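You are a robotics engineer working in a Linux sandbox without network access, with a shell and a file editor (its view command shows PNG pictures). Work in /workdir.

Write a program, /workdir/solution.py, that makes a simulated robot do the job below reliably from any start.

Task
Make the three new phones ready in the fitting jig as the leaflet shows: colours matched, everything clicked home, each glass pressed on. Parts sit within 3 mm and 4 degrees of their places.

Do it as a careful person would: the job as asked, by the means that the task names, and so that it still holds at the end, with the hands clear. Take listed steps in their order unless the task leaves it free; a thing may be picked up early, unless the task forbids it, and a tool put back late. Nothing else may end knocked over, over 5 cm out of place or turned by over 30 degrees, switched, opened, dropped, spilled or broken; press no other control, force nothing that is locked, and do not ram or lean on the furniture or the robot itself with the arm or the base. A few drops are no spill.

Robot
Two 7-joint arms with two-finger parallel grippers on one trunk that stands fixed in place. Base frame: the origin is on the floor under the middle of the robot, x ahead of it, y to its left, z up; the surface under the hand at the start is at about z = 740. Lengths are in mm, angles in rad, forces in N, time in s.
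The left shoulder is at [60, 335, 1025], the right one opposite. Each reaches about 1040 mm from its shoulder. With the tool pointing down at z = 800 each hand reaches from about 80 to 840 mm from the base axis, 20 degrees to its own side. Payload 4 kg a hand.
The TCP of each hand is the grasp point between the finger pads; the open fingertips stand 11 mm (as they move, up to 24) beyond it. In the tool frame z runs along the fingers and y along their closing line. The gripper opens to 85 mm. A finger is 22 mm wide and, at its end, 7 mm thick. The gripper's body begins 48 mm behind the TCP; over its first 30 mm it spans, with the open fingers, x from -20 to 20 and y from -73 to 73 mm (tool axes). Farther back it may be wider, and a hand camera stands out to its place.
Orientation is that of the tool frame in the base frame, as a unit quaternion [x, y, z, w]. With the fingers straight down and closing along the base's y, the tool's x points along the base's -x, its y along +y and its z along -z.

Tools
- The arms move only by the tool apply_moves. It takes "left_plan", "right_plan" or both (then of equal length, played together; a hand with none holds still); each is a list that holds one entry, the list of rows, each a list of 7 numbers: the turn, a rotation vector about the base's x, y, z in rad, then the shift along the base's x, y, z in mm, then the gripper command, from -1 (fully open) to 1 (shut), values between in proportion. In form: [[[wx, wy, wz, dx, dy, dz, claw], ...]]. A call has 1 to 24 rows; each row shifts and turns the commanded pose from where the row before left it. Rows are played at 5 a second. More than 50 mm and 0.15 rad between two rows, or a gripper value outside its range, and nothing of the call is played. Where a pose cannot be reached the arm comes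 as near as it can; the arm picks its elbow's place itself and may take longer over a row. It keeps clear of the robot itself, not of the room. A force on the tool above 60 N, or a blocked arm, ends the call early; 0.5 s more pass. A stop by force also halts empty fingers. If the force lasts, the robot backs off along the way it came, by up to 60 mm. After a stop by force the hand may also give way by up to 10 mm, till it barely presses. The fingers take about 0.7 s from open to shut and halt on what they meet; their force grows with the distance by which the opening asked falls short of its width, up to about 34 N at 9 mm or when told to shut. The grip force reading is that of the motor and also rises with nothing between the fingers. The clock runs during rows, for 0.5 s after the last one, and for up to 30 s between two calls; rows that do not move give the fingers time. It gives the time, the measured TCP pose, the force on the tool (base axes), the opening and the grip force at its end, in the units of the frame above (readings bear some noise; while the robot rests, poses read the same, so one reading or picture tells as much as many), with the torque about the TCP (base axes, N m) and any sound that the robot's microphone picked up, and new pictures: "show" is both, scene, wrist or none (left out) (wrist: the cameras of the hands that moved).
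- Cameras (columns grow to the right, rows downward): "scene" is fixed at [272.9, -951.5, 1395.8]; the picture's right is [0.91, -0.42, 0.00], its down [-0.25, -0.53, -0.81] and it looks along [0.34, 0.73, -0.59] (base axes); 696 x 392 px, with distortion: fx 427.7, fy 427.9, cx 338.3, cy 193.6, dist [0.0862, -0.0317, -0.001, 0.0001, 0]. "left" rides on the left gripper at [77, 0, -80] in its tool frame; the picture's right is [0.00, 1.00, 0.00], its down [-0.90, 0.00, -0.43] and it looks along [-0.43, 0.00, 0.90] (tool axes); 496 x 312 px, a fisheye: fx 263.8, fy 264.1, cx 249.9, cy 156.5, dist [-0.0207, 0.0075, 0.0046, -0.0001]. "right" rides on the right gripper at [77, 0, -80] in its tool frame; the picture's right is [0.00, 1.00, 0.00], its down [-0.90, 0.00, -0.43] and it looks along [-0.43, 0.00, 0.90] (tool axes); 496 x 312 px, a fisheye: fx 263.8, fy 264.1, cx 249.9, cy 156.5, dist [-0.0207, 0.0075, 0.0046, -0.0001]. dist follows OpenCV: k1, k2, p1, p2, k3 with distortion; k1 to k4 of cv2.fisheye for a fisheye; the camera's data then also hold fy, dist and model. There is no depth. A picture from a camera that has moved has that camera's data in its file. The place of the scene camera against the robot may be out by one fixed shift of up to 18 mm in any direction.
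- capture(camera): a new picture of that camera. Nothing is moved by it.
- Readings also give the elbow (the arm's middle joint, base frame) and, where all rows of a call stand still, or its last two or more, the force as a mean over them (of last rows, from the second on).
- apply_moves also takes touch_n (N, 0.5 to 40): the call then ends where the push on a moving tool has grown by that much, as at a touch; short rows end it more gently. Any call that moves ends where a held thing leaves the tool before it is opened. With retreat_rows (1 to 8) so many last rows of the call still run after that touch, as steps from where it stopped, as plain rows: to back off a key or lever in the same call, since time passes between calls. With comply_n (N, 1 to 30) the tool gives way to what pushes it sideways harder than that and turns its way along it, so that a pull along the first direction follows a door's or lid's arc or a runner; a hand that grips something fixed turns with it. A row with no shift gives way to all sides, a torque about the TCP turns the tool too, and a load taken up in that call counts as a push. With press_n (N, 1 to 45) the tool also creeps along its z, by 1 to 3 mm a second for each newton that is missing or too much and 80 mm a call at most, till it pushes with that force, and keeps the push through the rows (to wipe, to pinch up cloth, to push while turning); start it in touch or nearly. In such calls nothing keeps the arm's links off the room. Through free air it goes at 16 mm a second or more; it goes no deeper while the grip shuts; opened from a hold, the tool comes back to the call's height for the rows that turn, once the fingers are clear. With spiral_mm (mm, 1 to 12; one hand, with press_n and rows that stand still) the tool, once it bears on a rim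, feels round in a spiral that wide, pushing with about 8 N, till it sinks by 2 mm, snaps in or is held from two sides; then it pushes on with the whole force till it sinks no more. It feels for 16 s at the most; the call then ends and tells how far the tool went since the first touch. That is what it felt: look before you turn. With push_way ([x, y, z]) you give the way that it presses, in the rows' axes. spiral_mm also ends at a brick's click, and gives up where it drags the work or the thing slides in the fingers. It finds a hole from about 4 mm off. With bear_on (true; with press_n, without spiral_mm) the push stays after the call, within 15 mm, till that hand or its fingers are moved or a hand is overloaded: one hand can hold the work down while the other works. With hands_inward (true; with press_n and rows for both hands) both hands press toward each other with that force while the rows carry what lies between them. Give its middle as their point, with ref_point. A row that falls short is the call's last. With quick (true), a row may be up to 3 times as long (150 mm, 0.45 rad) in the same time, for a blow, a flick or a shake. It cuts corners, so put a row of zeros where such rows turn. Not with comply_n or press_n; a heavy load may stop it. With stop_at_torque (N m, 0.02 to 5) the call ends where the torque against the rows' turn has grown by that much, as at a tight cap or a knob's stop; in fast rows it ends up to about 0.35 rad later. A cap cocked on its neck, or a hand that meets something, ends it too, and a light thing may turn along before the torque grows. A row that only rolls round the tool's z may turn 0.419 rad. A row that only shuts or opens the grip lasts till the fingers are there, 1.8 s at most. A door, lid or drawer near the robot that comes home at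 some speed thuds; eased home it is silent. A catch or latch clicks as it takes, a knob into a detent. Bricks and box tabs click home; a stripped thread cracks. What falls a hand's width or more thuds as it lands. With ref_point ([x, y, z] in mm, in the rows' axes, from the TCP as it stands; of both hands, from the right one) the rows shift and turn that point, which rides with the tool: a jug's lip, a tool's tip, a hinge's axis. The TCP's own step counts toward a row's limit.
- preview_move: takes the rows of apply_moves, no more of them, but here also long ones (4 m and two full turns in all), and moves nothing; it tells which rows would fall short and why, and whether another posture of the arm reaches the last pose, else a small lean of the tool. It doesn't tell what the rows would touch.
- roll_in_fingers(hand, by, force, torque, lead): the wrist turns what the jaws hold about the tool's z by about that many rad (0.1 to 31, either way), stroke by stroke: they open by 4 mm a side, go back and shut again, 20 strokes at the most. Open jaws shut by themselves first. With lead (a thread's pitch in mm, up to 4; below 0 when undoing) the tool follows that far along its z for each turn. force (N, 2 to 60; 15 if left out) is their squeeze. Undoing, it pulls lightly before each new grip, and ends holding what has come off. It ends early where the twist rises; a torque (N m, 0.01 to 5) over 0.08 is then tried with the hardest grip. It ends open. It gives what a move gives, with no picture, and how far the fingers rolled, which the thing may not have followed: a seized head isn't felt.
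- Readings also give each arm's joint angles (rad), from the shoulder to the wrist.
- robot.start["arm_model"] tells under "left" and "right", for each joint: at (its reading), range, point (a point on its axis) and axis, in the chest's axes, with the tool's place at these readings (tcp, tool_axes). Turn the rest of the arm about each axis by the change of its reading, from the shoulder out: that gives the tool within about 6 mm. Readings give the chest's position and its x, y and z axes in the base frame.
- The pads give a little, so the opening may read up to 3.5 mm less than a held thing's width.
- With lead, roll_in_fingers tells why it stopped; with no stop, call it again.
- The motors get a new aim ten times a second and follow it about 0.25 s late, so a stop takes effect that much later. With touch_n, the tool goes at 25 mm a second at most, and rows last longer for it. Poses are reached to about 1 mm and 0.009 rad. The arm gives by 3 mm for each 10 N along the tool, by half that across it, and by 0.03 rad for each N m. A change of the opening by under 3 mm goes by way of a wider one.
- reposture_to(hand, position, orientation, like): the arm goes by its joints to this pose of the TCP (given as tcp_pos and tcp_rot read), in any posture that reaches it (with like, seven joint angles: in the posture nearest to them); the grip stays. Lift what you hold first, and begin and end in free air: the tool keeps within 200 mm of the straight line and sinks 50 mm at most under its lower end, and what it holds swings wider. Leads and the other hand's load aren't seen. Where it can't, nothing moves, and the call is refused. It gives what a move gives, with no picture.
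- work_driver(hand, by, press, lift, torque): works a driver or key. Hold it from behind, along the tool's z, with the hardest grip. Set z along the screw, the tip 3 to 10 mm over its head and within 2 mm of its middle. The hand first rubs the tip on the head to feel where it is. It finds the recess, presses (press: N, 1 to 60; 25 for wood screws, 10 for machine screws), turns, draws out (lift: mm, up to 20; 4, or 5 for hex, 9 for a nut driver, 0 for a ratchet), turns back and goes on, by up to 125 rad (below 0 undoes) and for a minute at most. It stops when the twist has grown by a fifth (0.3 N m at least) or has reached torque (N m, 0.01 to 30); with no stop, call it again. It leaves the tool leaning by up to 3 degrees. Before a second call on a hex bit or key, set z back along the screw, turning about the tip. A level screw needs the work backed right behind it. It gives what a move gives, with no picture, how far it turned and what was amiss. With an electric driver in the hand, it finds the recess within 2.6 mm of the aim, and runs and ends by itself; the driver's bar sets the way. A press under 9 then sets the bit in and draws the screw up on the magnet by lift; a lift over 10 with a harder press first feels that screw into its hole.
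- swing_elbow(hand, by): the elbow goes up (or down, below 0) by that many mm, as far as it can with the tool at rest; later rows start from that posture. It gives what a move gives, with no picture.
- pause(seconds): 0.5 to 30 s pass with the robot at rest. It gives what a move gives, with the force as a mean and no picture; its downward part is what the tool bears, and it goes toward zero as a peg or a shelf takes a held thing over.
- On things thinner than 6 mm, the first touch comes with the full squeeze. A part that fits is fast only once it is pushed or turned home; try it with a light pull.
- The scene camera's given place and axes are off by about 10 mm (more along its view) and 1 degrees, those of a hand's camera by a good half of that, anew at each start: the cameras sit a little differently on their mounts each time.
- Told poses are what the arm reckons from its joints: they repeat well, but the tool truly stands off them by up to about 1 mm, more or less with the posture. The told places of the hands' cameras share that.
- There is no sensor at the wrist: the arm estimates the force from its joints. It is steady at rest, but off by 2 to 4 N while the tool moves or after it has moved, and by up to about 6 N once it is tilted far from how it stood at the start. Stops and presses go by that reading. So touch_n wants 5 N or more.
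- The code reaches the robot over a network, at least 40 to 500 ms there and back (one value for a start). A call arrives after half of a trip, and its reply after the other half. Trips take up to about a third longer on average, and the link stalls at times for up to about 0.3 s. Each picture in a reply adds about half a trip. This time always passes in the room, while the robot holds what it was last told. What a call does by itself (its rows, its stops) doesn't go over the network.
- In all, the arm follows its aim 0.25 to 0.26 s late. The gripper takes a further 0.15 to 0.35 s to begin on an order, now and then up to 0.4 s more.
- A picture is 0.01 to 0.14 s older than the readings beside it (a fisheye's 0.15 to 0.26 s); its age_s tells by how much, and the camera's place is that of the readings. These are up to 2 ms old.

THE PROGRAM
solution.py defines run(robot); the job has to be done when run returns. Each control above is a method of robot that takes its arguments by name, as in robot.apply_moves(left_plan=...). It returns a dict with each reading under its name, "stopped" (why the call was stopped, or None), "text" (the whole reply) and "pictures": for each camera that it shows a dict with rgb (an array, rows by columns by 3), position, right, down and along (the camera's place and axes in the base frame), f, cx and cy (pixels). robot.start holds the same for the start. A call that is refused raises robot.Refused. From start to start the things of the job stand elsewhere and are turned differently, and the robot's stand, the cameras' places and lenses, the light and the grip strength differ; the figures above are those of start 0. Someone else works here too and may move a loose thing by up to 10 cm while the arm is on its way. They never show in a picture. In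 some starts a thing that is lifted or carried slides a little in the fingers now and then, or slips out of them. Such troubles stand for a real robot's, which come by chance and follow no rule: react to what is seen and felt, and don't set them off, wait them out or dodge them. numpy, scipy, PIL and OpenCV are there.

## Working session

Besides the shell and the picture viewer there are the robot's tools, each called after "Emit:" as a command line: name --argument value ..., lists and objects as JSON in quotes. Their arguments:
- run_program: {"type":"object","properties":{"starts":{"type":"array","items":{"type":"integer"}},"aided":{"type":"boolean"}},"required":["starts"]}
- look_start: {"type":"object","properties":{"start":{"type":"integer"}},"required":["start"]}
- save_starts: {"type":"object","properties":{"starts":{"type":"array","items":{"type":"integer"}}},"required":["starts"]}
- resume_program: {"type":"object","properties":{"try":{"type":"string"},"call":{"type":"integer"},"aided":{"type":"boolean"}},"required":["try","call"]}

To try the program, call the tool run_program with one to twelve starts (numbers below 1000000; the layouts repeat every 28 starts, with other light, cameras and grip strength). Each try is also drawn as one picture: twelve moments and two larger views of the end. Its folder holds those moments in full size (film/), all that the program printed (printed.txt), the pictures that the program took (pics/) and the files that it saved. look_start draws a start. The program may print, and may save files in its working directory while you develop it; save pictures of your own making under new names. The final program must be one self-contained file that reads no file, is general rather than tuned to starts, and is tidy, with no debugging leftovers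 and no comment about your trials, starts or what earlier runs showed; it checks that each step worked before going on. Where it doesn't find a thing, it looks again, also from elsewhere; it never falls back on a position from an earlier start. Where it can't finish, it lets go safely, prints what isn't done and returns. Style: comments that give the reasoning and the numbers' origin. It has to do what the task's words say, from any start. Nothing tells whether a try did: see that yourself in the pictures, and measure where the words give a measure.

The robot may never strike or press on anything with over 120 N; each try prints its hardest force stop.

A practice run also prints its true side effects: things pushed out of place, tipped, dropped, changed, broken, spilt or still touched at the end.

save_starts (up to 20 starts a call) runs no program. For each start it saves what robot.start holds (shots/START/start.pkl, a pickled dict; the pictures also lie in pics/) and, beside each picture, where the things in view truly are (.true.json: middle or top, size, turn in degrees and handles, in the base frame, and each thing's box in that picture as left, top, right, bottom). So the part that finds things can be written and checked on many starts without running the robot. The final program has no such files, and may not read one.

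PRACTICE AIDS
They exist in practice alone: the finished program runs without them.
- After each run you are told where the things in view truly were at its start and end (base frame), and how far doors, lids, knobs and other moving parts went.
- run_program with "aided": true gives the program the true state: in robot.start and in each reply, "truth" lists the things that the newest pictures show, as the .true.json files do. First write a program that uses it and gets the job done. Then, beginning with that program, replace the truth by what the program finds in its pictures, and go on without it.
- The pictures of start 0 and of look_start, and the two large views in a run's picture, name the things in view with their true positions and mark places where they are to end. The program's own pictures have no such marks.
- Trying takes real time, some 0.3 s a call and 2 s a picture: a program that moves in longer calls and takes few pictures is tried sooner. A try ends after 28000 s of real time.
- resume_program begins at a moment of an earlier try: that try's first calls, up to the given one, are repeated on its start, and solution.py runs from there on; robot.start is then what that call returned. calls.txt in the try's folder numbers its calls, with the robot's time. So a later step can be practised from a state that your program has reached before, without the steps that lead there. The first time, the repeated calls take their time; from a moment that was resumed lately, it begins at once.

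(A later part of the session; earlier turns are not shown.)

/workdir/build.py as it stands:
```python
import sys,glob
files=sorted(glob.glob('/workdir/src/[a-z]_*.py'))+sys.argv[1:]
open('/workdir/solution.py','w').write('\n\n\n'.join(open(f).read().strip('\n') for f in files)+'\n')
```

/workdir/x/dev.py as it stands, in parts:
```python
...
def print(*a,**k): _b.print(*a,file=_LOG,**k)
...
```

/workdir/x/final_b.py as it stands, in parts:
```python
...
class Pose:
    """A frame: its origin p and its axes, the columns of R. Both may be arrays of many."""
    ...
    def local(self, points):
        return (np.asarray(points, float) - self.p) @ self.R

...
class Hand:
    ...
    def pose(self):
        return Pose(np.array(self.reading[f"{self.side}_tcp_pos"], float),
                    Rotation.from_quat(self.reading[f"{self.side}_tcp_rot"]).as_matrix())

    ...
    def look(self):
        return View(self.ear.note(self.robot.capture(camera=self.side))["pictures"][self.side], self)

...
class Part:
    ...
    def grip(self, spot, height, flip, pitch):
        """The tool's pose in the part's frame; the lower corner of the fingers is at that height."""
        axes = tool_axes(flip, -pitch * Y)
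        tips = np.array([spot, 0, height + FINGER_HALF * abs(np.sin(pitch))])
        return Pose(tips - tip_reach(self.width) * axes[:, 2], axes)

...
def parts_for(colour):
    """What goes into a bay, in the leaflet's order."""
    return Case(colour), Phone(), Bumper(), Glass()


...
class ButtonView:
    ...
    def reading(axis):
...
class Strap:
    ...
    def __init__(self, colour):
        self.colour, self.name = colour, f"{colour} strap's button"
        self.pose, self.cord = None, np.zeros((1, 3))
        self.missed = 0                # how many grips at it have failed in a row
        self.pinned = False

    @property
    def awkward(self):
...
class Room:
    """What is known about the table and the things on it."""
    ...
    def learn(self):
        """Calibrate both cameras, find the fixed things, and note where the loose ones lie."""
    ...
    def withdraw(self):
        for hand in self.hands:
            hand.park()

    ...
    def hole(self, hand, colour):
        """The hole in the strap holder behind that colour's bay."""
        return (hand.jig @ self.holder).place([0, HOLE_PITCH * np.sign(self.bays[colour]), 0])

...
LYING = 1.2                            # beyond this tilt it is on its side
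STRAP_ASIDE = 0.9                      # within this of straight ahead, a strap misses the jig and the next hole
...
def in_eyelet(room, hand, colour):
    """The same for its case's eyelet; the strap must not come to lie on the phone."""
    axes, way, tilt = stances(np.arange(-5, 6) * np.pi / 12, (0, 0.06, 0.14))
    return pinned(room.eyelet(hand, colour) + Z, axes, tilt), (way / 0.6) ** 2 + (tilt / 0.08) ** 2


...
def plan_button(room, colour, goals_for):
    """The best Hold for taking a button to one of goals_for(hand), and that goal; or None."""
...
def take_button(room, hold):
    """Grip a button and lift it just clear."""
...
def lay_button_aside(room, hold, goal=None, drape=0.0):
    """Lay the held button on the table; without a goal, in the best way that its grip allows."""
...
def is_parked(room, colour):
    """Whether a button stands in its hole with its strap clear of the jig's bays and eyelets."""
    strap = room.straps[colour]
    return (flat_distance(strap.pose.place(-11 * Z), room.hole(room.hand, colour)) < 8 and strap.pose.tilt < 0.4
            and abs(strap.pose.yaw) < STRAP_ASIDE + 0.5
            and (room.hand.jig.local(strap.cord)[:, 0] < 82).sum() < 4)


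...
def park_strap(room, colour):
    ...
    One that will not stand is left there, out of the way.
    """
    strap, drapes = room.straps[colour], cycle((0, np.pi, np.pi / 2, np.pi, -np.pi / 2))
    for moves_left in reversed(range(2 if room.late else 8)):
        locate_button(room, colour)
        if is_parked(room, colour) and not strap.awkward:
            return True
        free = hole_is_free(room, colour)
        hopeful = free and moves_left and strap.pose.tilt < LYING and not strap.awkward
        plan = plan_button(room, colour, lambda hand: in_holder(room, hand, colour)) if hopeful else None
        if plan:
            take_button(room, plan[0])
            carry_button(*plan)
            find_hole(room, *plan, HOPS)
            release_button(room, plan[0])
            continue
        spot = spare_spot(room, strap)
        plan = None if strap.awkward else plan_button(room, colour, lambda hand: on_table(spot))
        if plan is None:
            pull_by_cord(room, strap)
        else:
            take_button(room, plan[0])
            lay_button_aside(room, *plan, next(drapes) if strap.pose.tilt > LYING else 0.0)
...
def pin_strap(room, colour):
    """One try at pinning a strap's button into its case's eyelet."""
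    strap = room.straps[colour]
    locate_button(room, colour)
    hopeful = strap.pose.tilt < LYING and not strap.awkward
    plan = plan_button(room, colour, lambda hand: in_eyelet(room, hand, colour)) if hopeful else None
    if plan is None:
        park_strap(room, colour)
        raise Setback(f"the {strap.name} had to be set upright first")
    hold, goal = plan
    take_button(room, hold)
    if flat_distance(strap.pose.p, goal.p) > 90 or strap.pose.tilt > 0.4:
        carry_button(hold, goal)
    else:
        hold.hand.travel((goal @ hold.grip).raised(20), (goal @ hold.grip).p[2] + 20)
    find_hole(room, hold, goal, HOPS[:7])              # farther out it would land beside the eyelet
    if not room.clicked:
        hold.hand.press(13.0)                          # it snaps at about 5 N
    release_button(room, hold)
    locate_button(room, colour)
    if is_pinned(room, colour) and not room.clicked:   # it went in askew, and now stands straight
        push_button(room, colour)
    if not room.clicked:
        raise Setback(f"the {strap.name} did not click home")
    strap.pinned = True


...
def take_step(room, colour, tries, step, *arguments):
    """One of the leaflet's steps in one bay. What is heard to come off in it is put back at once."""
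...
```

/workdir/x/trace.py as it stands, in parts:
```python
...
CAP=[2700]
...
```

```bash
cd /workdir; cat x/sub.py; python3 - <<'E'
import sys; sys.path.insert(0,'x')
from sub import *
def rep(f,a,b):
    s=open(f).read(); assert s.count(a)==1,(f,a,s.count(a)); open(f,'w').write(s.replace(a,b))
rep('src/g_room.py','''        self.pinned = False

''','''        self.falls = 0                 # how often it has been lifted off its side to be propped up
        self.pinned = False

    @property
    def curled(self):
        """Whether the cord is so twisted that it pulls the button over however it is draped."""
        return self.falls >= 5

    @property
    def promising(self):
        """Whether to go for a hole in one grip. From its side that takes all the lean that the tool has."""
        return (self.pose.tilt < LYING or self.curled) and not self.awkward

''')
rep('src/i_straps.py','''        hopeful = free and moves_left and strap.pose.tilt < LYING and not strap.awkward
''','''        if free and strap.curled and strap.pose.tilt > LYING and not room.seated[colour]:
            return True
        hopeful = free and moves_left and strap.promising
''')
rep('src/i_straps.py','''            take_button(room, plan[0])
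            lay_button_aside(room, *plan, next(drapes) if strap.pose.tilt > LYING else 0.0)
''','''            take_button(room, plan[0])
            strap.falls += strap.pose.tilt > LYING
            lay_button_aside(room, *plan, next(drapes) if strap.pose.tilt > LYING else 0.0)
''')
rep('src/i_straps.py','''    hopeful = strap.pose.tilt < LYING and not strap.awkward
    plan = plan_button(room, colour, lambda hand: in_eyelet(room, hand, colour)) if hopeful else None
''','''    plan = plan_button(room, colour, lambda hand: in_eyelet(room, hand, colour)) if strap.promising else None
''')
rep('src/i_straps.py','''            and abs(strap.pose.yaw) < STRAP_ASIDE + 0.5
            and (room.hand.jig.local(strap.cord)[:, 0] < 82).sum() < 4)''','''            and abs(strap.pose.yaw) < STRAP_ASIDE + 0.5
            and ((room.hand.jig.local(strap.cord)[:, 0] < 82).sum() < 4 or strap.curled and bool(room.seated[colour])))''')
E
cat > x/exp_curl.py <<'E'
def dump(room,name):
    pickle.dump(dict(hands=[{k:getattr(h,k) for k in('mount','white')}|{k:(getattr(h,k).p,getattr(h,k).R) for k in('jig','leaflet')} for h in room.hands],
      bays=room.bays,holder=(room.holder.p,room.holder.R),stands=room.stands,loose=[(t.part.name,t.pose.p,t.pose.R) for t in room.loose],
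      straps={c:(None if s.pose is None else (s.pose.p,s.pose.R),s.cord) for c,s in room.straps.items()},side=room.hand.side),open(name,'wb'))
    print('DUMP',name,room.hand.reading['time'])
_fh=find_hole
def find_hole(room,hold,goal,hops):
    print('   before hole p',hold.hand.look().n)
    try: _fh(room,hold,goal,hops)
    finally: print('   after hole p',hold.hand.look().n,hold.hand.pose.p-(goal@hold.grip).p)
def _job(robot):
    CAP[0]=robot.start['time']+520
    room=Room(robot); room.learn()
    for c in ('pink','green'):
        s=room.straps[c]; s.pose=Pose(room.hole(room.hand,c)+7*Z,np.eye(3))
    for part in parts_for('blue')[:3]: take_step(room,'blue',2,fit_part,part)
    dump(room,'room.pkl')
    room.straps['blue'].falls=5
    take_step(room,'blue',4,pin_strap)
    print('PINNED',room.straps['blue'].pinned, room.ear.joints)
    room.withdraw()
_run=_job
E
python3 build.py x/dev.py x/trace.py x/exp_curl.py; python3 -c "import solution"
```

```text
def sub(p,a,b):
    p='/workdir/'+p; s=open(p).read(); assert s.count(a)==1,(p,a,s.count(a)); open(p,'w').write(s.replace(a,b))
def between(p,a,b,new):
    p='/workdir/'+p; s=open(p).read(); assert s.count(a)==1,(p,a,s.count(a)); i=s.index(a); j=s.index(b,i) if b else len(s); open(p,'w').write(s[:i]+new+s[j:])
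```

Emit:
resume_program --try "035_start1028" --call 189 --aided true

```text
start 1028: the program ran to its end; ended at 946 s after 264 calls; force stops 0; side effects: none; picture: runs/036_start1028/film.png
truly, at the start (base frame, mm): compact case middle [463.0, 97.0, 743.0], turned -96.0 degrees; screen glass middle [744.0, -302.0, 757.0], turned -162.0 degrees; compact case middle [483.0, 311.0, 743.0], turned -98.0 degrees; screen glass middle [692.0, -442.0, 757.0], turned 121.0 degrees; compact case middle [554.0, 185.0, 743.0], turned -90.0 degrees; screen glass middle [758.0, -578.0, 754.0], turned 12.0 degrees; compact phone middle [712.0, 273.0, 755.0], turned -90.0 degrees; front bumper middle [527.0, -336.0, 754.0], turned -89.0 degrees; strap button middle [591.0, 67.0, 748.0], turned 127.0 degrees; compact phone middle [712.0, 185.0, 755.0], turned -90.0 degrees; front bumper middle [528.0, -426.0, 754.0], turned -89.0 degrees; strap button middle [665.0, -282.0, 748.0], turned 56.0 degrees; compact phone middle [712.0, 97.0, 755.0], turned -90.0 degrees; front bumper middle [529.0, -516.0, 754.0], turned -89.0 degrees; strap button middle [549.0, 244.0, 750.0], turned 16.0 degrees; hand strap middle [580.0, 251.0, 745.0]
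truly, at the end (base frame, mm): compact case middle [463.0, 97.0, 743.0], turned -96.0 degrees; screen glass middle [744.0, -302.0, 757.0], turned -162.0 degrees; compact case middle [580.0, -115.0, 755.0], turned -90.0 degrees; screen glass middle [692.0, -442.0, 757.0], turned 121.0 degrees; compact case middle [554.0, 185.0, 743.0], turned -90.0 degrees; screen glass middle [758.0, -578.0, 754.0], turned 12.0 degrees; compact phone middle [712.0, 273.0, 755.0], turned -90.0 degrees; front bumper middle [573.0, -115.0, 762.0], turned 90.0 degrees; strap button middle [695.0, -29.0, 754.0], turned -100.0 degrees; compact phone middle [712.0, 185.0, 755.0], turned -90.0 degrees; front bumper middle [528.0, -426.0, 754.0], turned -89.0 degrees; strap button middle [421.0, -123.0, 747.0], turned -50.0 degrees; compact phone middle [573.0, -115.0, 758.0], turned -90.0 degrees; front bumper middle [529.0, -516.0, 754.0], turned -89.0 degrees; strap button middle [549.0, 244.0, 750.0], turned 16.0 degrees; hand strap middle [430.0, -112.0, 747.0]
```

```bash
cd /workdir; sed -n '/DUMP/,$p' runs/036_start1028/log.txt | cut -c1-170 | head -120; tail -1 runs/036_start1028/log.txt
```

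```text
DUMP room.pkl 643.1
== pin blue t=643.1 pic 39
   p39 button score 0.56 near [ 416.5 -116. ] [ 416.8 -125.4  747. ] y175.7 t88.9| true-est [ 1.  -0.6  0.1] yaw 265 tilt 90
   no plan
== park blue t=651.3 pic 42
   p42 button score 0.57 near [ 416.8 -125.4] [ 416.9 -125.   746.8] y175.8 t91.1| true-est [ 0.8 -0.9  0.1] yaw 265 tilt 90
   no plan
   plan right pick 1 put 46 goal [ 420.  -120.   751.1] y-180.0 t43.0
   took w14.0
   release [ 420.2 -120.4  751.1] y-180.0 t42.9 F [0.1, -1.8, 0.5] w14.0->21.0 joints 2
   p46 button score 0.56 near [ 420.2 -120.4] [ 417.3 -121.4  747.2] y173.1 t89.2| true-est [ 0.3 -0.6 -0.2] yaw 263 tilt 90
   no plan
   plan right pick 7 put 39 goal [ 420.  -120.   751.1] y-180.0 t43.0
      >> r t 713.9 [ 416.  -133.7  769.8] ['TOUCH']
Setback: the fingers met something over the blue strap's button.
== pin blue t=716.4 pic 50
   p50 button score 0.51 near [ 417.3 -121.4] [ 418.8 -123.1  746.6] y169.7 t89.7| true-est [ 0.6 -0.9  0.4] yaw 79 tilt 90
   no plan
== park blue t=726.4 pic 53
   p53 button score 0.53 near [ 418.8 -123.1] [ 418.8 -122.9  746.6] y170.0 t91.2| true-est [ 0.7 -1.1  0.3] yaw 79 tilt 90
   no plan
   plan right pick 31 put 17 goal [ 420.  -120.   751.1] y-180.0 t43.0
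   took w13.6
   release [ 420.9 -119.3  751.9] y-179.8 t43.0 F [-0.6, -0.5, 3.4] w13.6->21.0 joints 2
   p57 button score 0.56 near [ 420.9 -119.3] [ 425.  -126.6  746.7] y-175.5 t87.4| true-est [ 0.2 -0.4  0.4] yaw -86 tilt 90
   no plan
   plan right pick 5 put 40 goal [ 420.  -120.   751.1] y-180.0 t43.0
   took w14.0
   release [ 420.5 -119.7  750.6] y179.9 t43.0 F [0.6, 0.5, 0.8] w14.0->21.0 joints 2
   p61 button score 0.56 near [ 420.5 -119.7] [ 416.6 -121.7  748. ] y173.1 t90.3| true-est [ 0.  -0.3 -1. ] yaw 264 tilt 90
   no plan
   plan right pick 6 put 54 goal [ 420.  -120.   751.1] y-180.0 t43.0
   took w14.0
   release [ 420.9 -119.7  750.8] y-179.8 t42.6 F [1.5, 0.5, 1.8] w14.0->28.0 joints 2
   p65 button score 0.57 near [ 420.9 -119.7] [ 418.  -121.2  747.2] y169.0 t89.8| true-est [ 0.4 -0.7 -0.2] yaw 260 tilt 90
   no plan
   plan left pick 7 put 53 goal [ 420.  -120.   751.1] y-33.9 t43.0
   took w14.0
   release [ 420.2 -120.5  750.3] y-34.2 t42.9 F [0.9, 0.7, 1.1] w13.6->21.0 joints 2
   p69 button score 0.57 near [ 420.2 -120.5] [ 422.8 -120.8  746.7] y-49.0 t89.6| true-est [ 0.4 -0.3  0.3] yaw 40 tilt 90
   no plan
   plan right pick 7 put 40 goal [ 420.  -120.   751.1] y-0.0 t43.0
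CAPPED
END t 945.6 pics 72 wall 1136 cpu 69
END t 945.6 pics 72 wall 1136 cpu 69
```

```bash
cd /workdir; cp x/src_final_b/*.py src/; python3 build.py; cmp solution.py x/final_b.py && echo same
```

```text
same
```

Emit:
run_program --starts '[1029,1031,1032,1033]'

```text
start 1029: the program ran to its end; ended at 1015 s after 557 calls; force stops 0; side effects: none; picture: runs/037_start1029/film.png
truly, at the start (base frame, mm): compact case middle [519.0, 83.0, 743.0], turned -83.0 degrees; screen glass middle [705.0, -337.0, 757.0], turned -109.0 degrees; compact case middle [448.0, 283.0, 743.0], turned -87.0 degrees; screen glass middle [792.0, -444.0, 755.0], turned -111.0 degrees; compact case middle [535.0, 187.0, 743.0], turned -93.0 degrees; screen glass middle [690.0, -590.0, 755.0], turned 17.0 degrees; compact phone middle [712.0, 273.0, 755.0], turned -90.0 degrees; front bumper middle [448.0, -343.0, 754.0], turned -98.0 degrees; strap button middle [756.0, -107.0, 750.0], turned -142.0 degrees; compact phone middle [712.0, 185.0, 755.0], turned -90.0 degrees; front bumper middle [435.0, -432.0, 754.0], turned -98.0 degrees; strap button middle [446.0, -127.0, 748.0], turned -18.0 degrees; compact phone middle [712.0, 97.0, 755.0], turned -90.0 degrees; front bumper middle [422.0, -521.0, 754.0], turned -98.0 degrees; strap button middle [512.0, 214.0, 752.0], turned 114.0 degrees; hand strap middle [516.0, 175.0, 746.0]
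truly, at the end (base frame, mm): compact case middle [579.0, -15.0, 755.0], turned -90.0 degrees; screen glass middle [571.0, -14.0, 771.0], turned -90.0 degrees; compact case middle [580.0, -114.0, 755.0], turned -90.0 degrees; screen glass middle [574.0, -115.0, 771.0], turned 90.0 degrees; compact case middle [580.0, -214.0, 755.0], turned -90.0 degrees; screen glass middle [573.0, -214.0, 771.0], turned -90.0 degrees; compact phone middle [572.0, -214.0, 758.0], turned -90.0 degrees; front bumper middle [572.0, -15.0, 762.0], turned 90.0 degrees; strap button middle [644.0, -3.0, 763.0], turned -81.0 degrees; compact phone middle [573.0, -114.0, 758.0], turned -90.0 degrees; front bumper middle [573.0, -114.0, 762.0], turned 90.0 degrees; strap button middle [645.0, -102.0, 763.0], turned -92.0 degrees; compact phone middle [572.0, -15.0, 758.0], turned -90.0 degrees; front bumper middle [572.0, -214.0, 762.0], turned -90.0 degrees; strap button middle [644.0, -202.0, 763.0], turned -99.0 degrees; bumper rest middle [435.0, -432.0, 745.0], turned -98.0 degrees
All three phones are ready.

start 1031: the program ran to its end; ended at 984 s after 582 calls; force stops 0; side effects: none; picture: runs/037_start1031/film.png
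truly, at the start (base frame, mm): compact case middle [554.0, 93.0, 743.0], turned -88.0 degrees; screen glass middle [751.0, -549.0, 757.0], turned -157.0 degrees; compact case middle [499.0, 310.0, 743.0], turned -107.0 degrees; screen glass middle [715.0, -434.0, 757.0], turned -89.0 degrees; compact case middle [513.0, 192.0, 743.0], turned -98.0 degrees; screen glass middle [599.0, -622.0, 749.0], turned 108.0 degrees; compact phone middle [716.0, 309.0, 755.0], turned -91.0 degrees; front bumper middle [436.0, -342.0, 754.0], turned -87.0 degrees; strap button middle [664.0, -77.0, 750.0], turned -17.0 degrees; compact phone middle [714.0, 221.0, 755.0], turned -91.0 degrees; front bumper middle [441.0, -432.0, 754.0], turned -87.0 degrees; strap button middle [414.0, -69.0, 750.0], turned -13.0 degrees; compact phone middle [713.0, 133.0, 755.0], turned -91.0 degrees; front bumper middle [446.0, -522.0, 754.0], turned -87.0 degrees; strap button middle [553.0, 123.0, 752.0], turned -120.0 degrees; hand strap middle [594.0, 92.0, 747.0]
truly, at the end (base frame, mm): compact case middle [580.0, -15.0, 755.0], turned -89.0 degrees; screen glass middle [572.0, -115.0, 771.0], turned -90.0 degrees; compact case middle [579.0, -115.0, 755.0], turned -90.0 degrees; screen glass middle [574.0, -15.0, 771.0], turned 91.0 degrees; compact case middle [581.0, -215.0, 755.0], turned -90.0 degrees; screen glass middle [573.0, -214.0, 771.0], turned -91.0 degrees; compact phone middle [573.0, -215.0, 758.0], turned -91.0 degrees; front bumper middle [573.0, -15.0, 762.0], turned 91.0 degrees; strap button middle [645.0, -2.0, 763.0], turned -98.0 degrees; compact phone middle [571.0, -115.0, 758.0], turned -90.0 degrees; front bumper middle [571.0, -115.0, 762.0], turned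 -90.0 degrees; strap button middle [643.0, -103.0, 763.0], turned -76.0 degrees; compact phone middle [573.0, -15.0, 758.0], turned -89.0 degrees; front bumper middle [573.0, -215.0, 762.0], turned -91.0 degrees; strap button middle [645.0, -203.0, 763.0], turned -76.0 degrees; bumper rest middle [441.0, -432.0, 745.0], turned -87.0 degrees
All three phones are ready.

start 1032: the program ran to its end; ended at 943 s after 569 calls; force stops 0; side effects: none; picture: runs/037_start1032/film.png
truly, at the start (base frame, mm): compact case middle [550.0, 139.0, 743.0], turned -89.0 degrees; screen glass middle [759.0, -323.0, 757.0], turned -93.0 degrees; compact case middle [553.0, 342.0, 743.0], turned -102.0 degrees; screen glass middle [756.0, -403.0, 757.0], turned -93.0 degrees; compact case middle [617.0, 238.0, 743.0], turned -91.0 degrees; screen glass middle [802.0, -562.0, 754.0], turned 63.0 degrees; compact phone middle [768.0, 326.0, 755.0], turned -91.0 degrees; front bumper middle [544.0, -312.0, 754.0], turned -101.0 degrees; strap button middle [491.0, -46.0, 750.0], turned 96.0 degrees; compact phone middle [768.0, 238.0, 755.0], turned -91.0 degrees; front bumper middle [528.0, -401.0, 754.0], turned -101.0 degrees; strap button middle [752.0, -247.0, 750.0], turned 81.0 degrees; compact phone middle [767.0, 150.0, 755.0], turned -91.0 degrees; front bumper middle [511.0, -489.0, 754.0], turned -101.0 degrees; strap button middle [521.0, -142.0, 750.0], turned -49.0 degrees; hand strap middle [561.0, -108.0, 755.0]
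truly, at the end (base frame, mm): compact case middle [630.0, 35.0, 755.0], turned -90.0 degrees; screen glass middle [622.0, 34.0, 771.0], turned 89.0 degrees; compact case middle [630.0, -65.0, 755.0], turned -90.0 degrees; screen glass middle [623.0, -66.0, 771.0], turned 90.0 degrees; compact case middle [630.0, -165.0, 755.0], turned -90.0 degrees; screen glass middle [622.0, -165.0, 771.0], turned -91.0 degrees; compact phone middle [623.0, -165.0, 758.0], turned -91.0 degrees; front bumper middle [622.0, 35.0, 762.0], turned 90.0 degrees; strap button middle [694.0, 47.0, 763.0], turned -84.0 degrees; compact phone middle [623.0, -65.0, 758.0], turned -90.0 degrees; front bumper middle [623.0, -65.0, 762.0], turned 90.0 degrees; strap button middle [694.0, -53.0, 763.0], turned -89.0 degrees; compact phone middle [622.0, 35.0, 758.0], turned -90.0 degrees; front bumper middle [623.0, -165.0, 762.0], turned 89.0 degrees; strap button middle [695.0, -154.0, 763.0], turned -99.0 degrees; bumper rest middle [528.0, -401.0, 745.0], turned -101.0 degrees
Setback: the left hand was stopped on its way (stopped in row 9 (left hand): the held thing left the tool; the commanded pose is now the measured one).
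Setback: the right hand was stopped on its way (stopped in row 7 (right hand): the held thing left the tool; the commanded pose is now the measured one).
All three phones are ready.

start 1033: the program ran to its end; ended at 1191 s after 648 calls; force stops 0; side effects: none; picture: runs/037_start1033/film.png
truly, at the start (base frame, mm): compact case middle [542.0, 94.0, 743.0], turned -87.0 degrees; screen glass middle [589.0, -594.0, 749.0], turned 108.0 degrees; compact case middle [552.0, 308.0, 743.0], turned -75.0 degrees; screen glass middle [800.0, -401.0, 754.0], turned 167.0 degrees; compact case middle [514.0, 190.0, 743.0], turned -86.0 degrees; screen glass middle [760.0, -555.0, 755.0], turned 156.0 degrees; compact phone middle [712.0, 285.0, 755.0], turned -92.0 degrees; front bumper middle [535.0, -315.0, 754.0], turned -91.0 degrees; strap button middle [525.0, 84.0, 752.0], turned -38.0 degrees; compact phone middle [709.0, 197.0, 755.0], turned -92.0 degrees; front bumper middle [534.0, -405.0, 754.0], turned -91.0 degrees; strap button middle [476.0, -85.0, 748.0], turned 9.0 degrees; compact phone middle [706.0, 109.0, 755.0], turned -92.0 degrees; front bumper middle [533.0, -495.0, 754.0], turned -91.0 degrees; strap button middle [776.0, -244.0, 750.0], turned 70.0 degrees; hand strap middle [565.0, 75.0, 748.0]
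truly, at the end (base frame, mm): compact case middle [580.0, -15.0, 755.0], turned -90.0 degrees; screen glass middle [573.0, -115.0, 771.0], turned -91.0 degrees; compact case middle [580.0, -115.0, 755.0], turned -90.0 degrees; screen glass middle [573.0, -14.0, 771.0], turned -91.0 degrees; compact case middle [579.0, -215.0, 755.0], turned -90.0 degrees; screen glass middle [573.0, -215.0, 771.0], turned -90.0 degrees; compact phone middle [572.0, -215.0, 758.0], turned -90.0 degrees; front bumper middle [573.0, -15.0, 762.0], turned 89.0 degrees; strap button middle [645.0, -3.0, 763.0], turned -78.0 degrees; compact phone middle [573.0, -115.0, 758.0], turned -90.0 degrees; front bumper middle [573.0, -115.0, 762.0], turned 90.0 degrees; strap button middle [645.0, -103.0, 763.0], turned -83.0 degrees; compact phone middle [573.0, -15.0, 758.0], turned -90.0 degrees; front bumper middle [572.0, -215.0, 762.0], turned -90.0 degrees; strap button middle [644.0, -203.0, 763.0], turned -79.0 degrees; bumper rest middle [534.0, -405.0, 745.0], turned -91.0 degrees
Setback: the left hand was stopped on its way (stopped in row 2 (left hand): the held thing left the tool; the commanded pose is now the measured one).
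All three phones are ready.
```

```bash
cd /workdir; cmp solution.py x/final_b.py && echo same; python3 - <<'E'
import glob,numpy as np,cv2
rows=[]
for d in sorted(glob.glob('runs/035_*')+glob.glob('runs/037_*')):
    if '1028' in d: continue
    F=sorted(glob.glob(d+'/pics/*.png'),key=lambda f:int(f.split('/')[-1].split('_')[0]))[-3:]
    r=[]
    for f in F:
        im=np.ascontiguousarray(cv2.imread(f)[::-1,::-1]); im=np.clip(im*(115/np.median(im)),0,255).astype(np.uint8)
        im=cv2.resize(im,None,fx=0.72,fy=0.72,interpolation=cv2.INTER_AREA); cv2.putText(im,d[-4:],(4,16),0,0.6,(0,255,255),2); r.append(im)
    rows.append(np.hstack(r))
cv2.imwrite('v/m.png',np.vstack(rows))
E
```

```text
same
```

View /workdir/v/m.png

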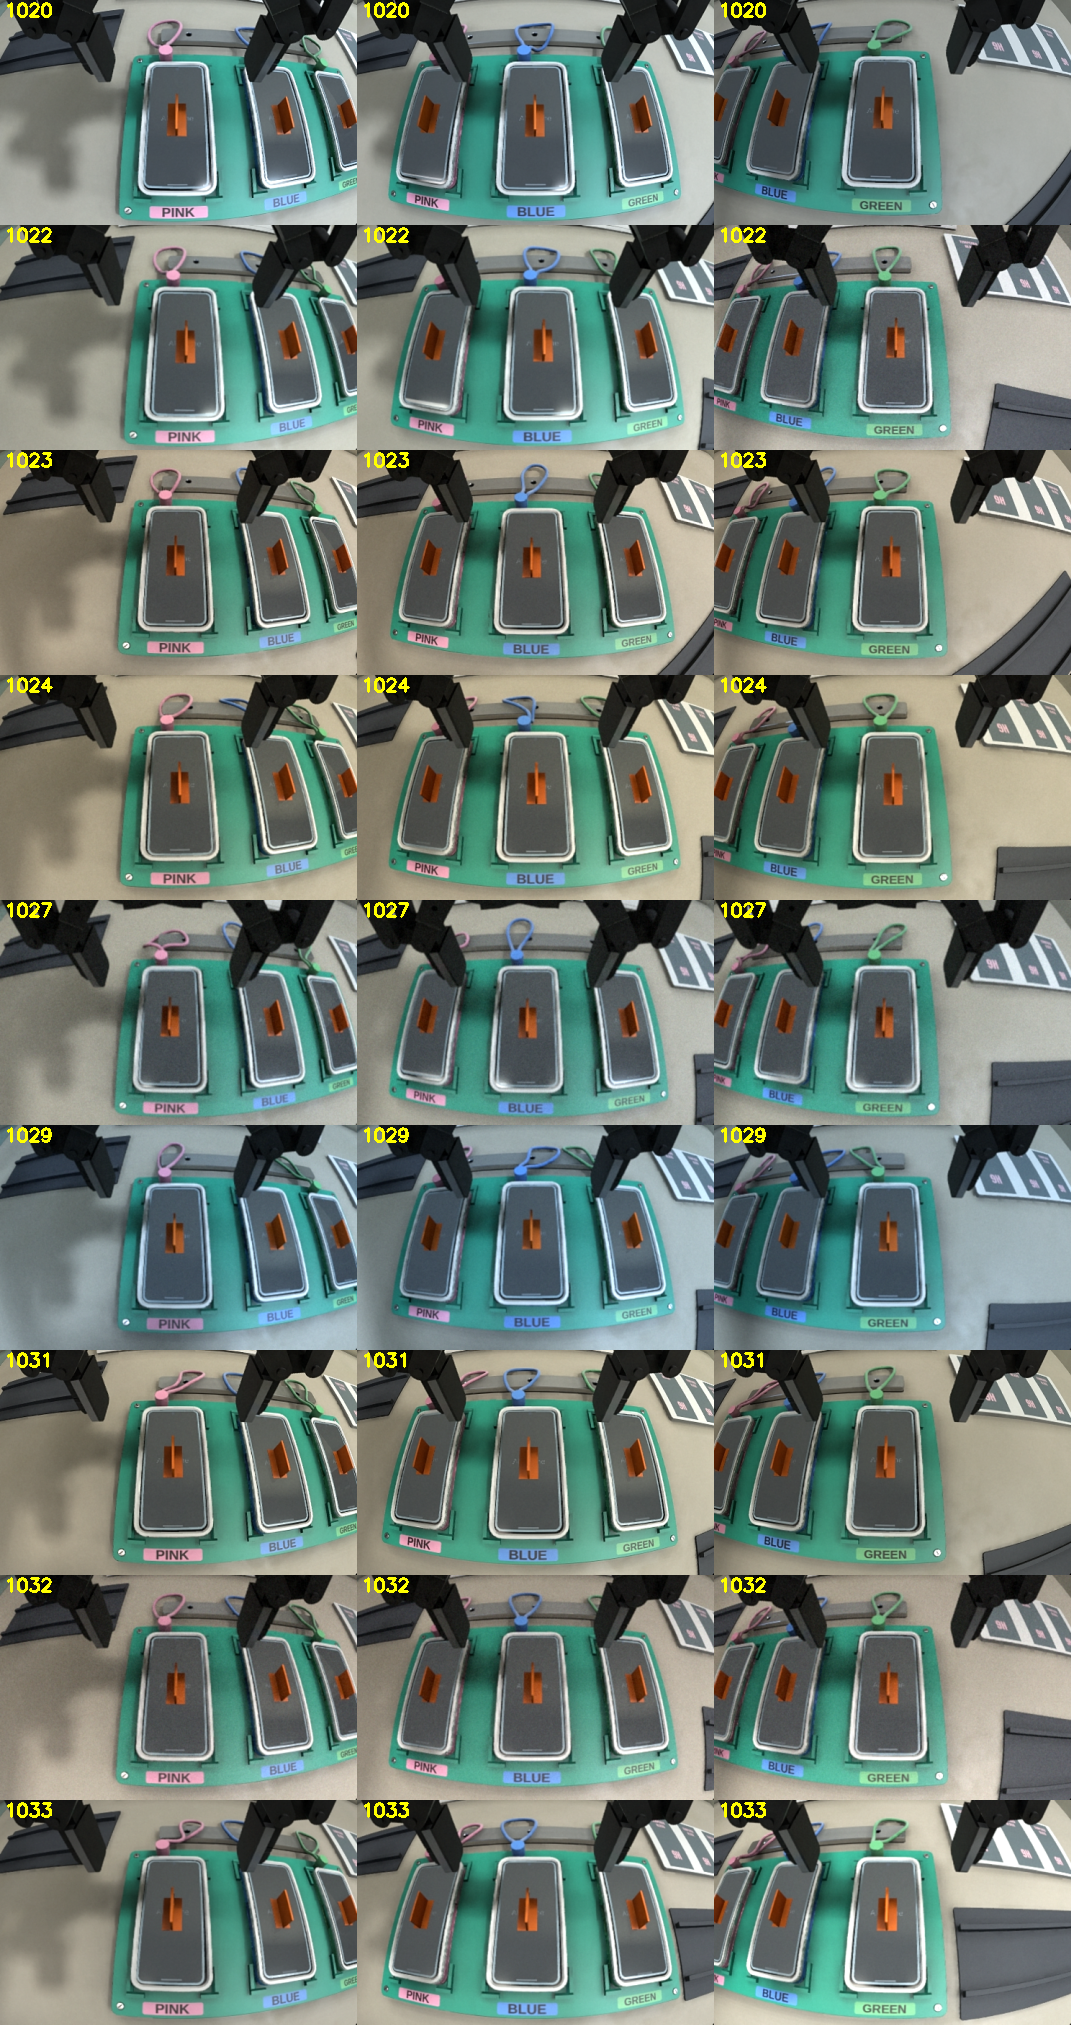

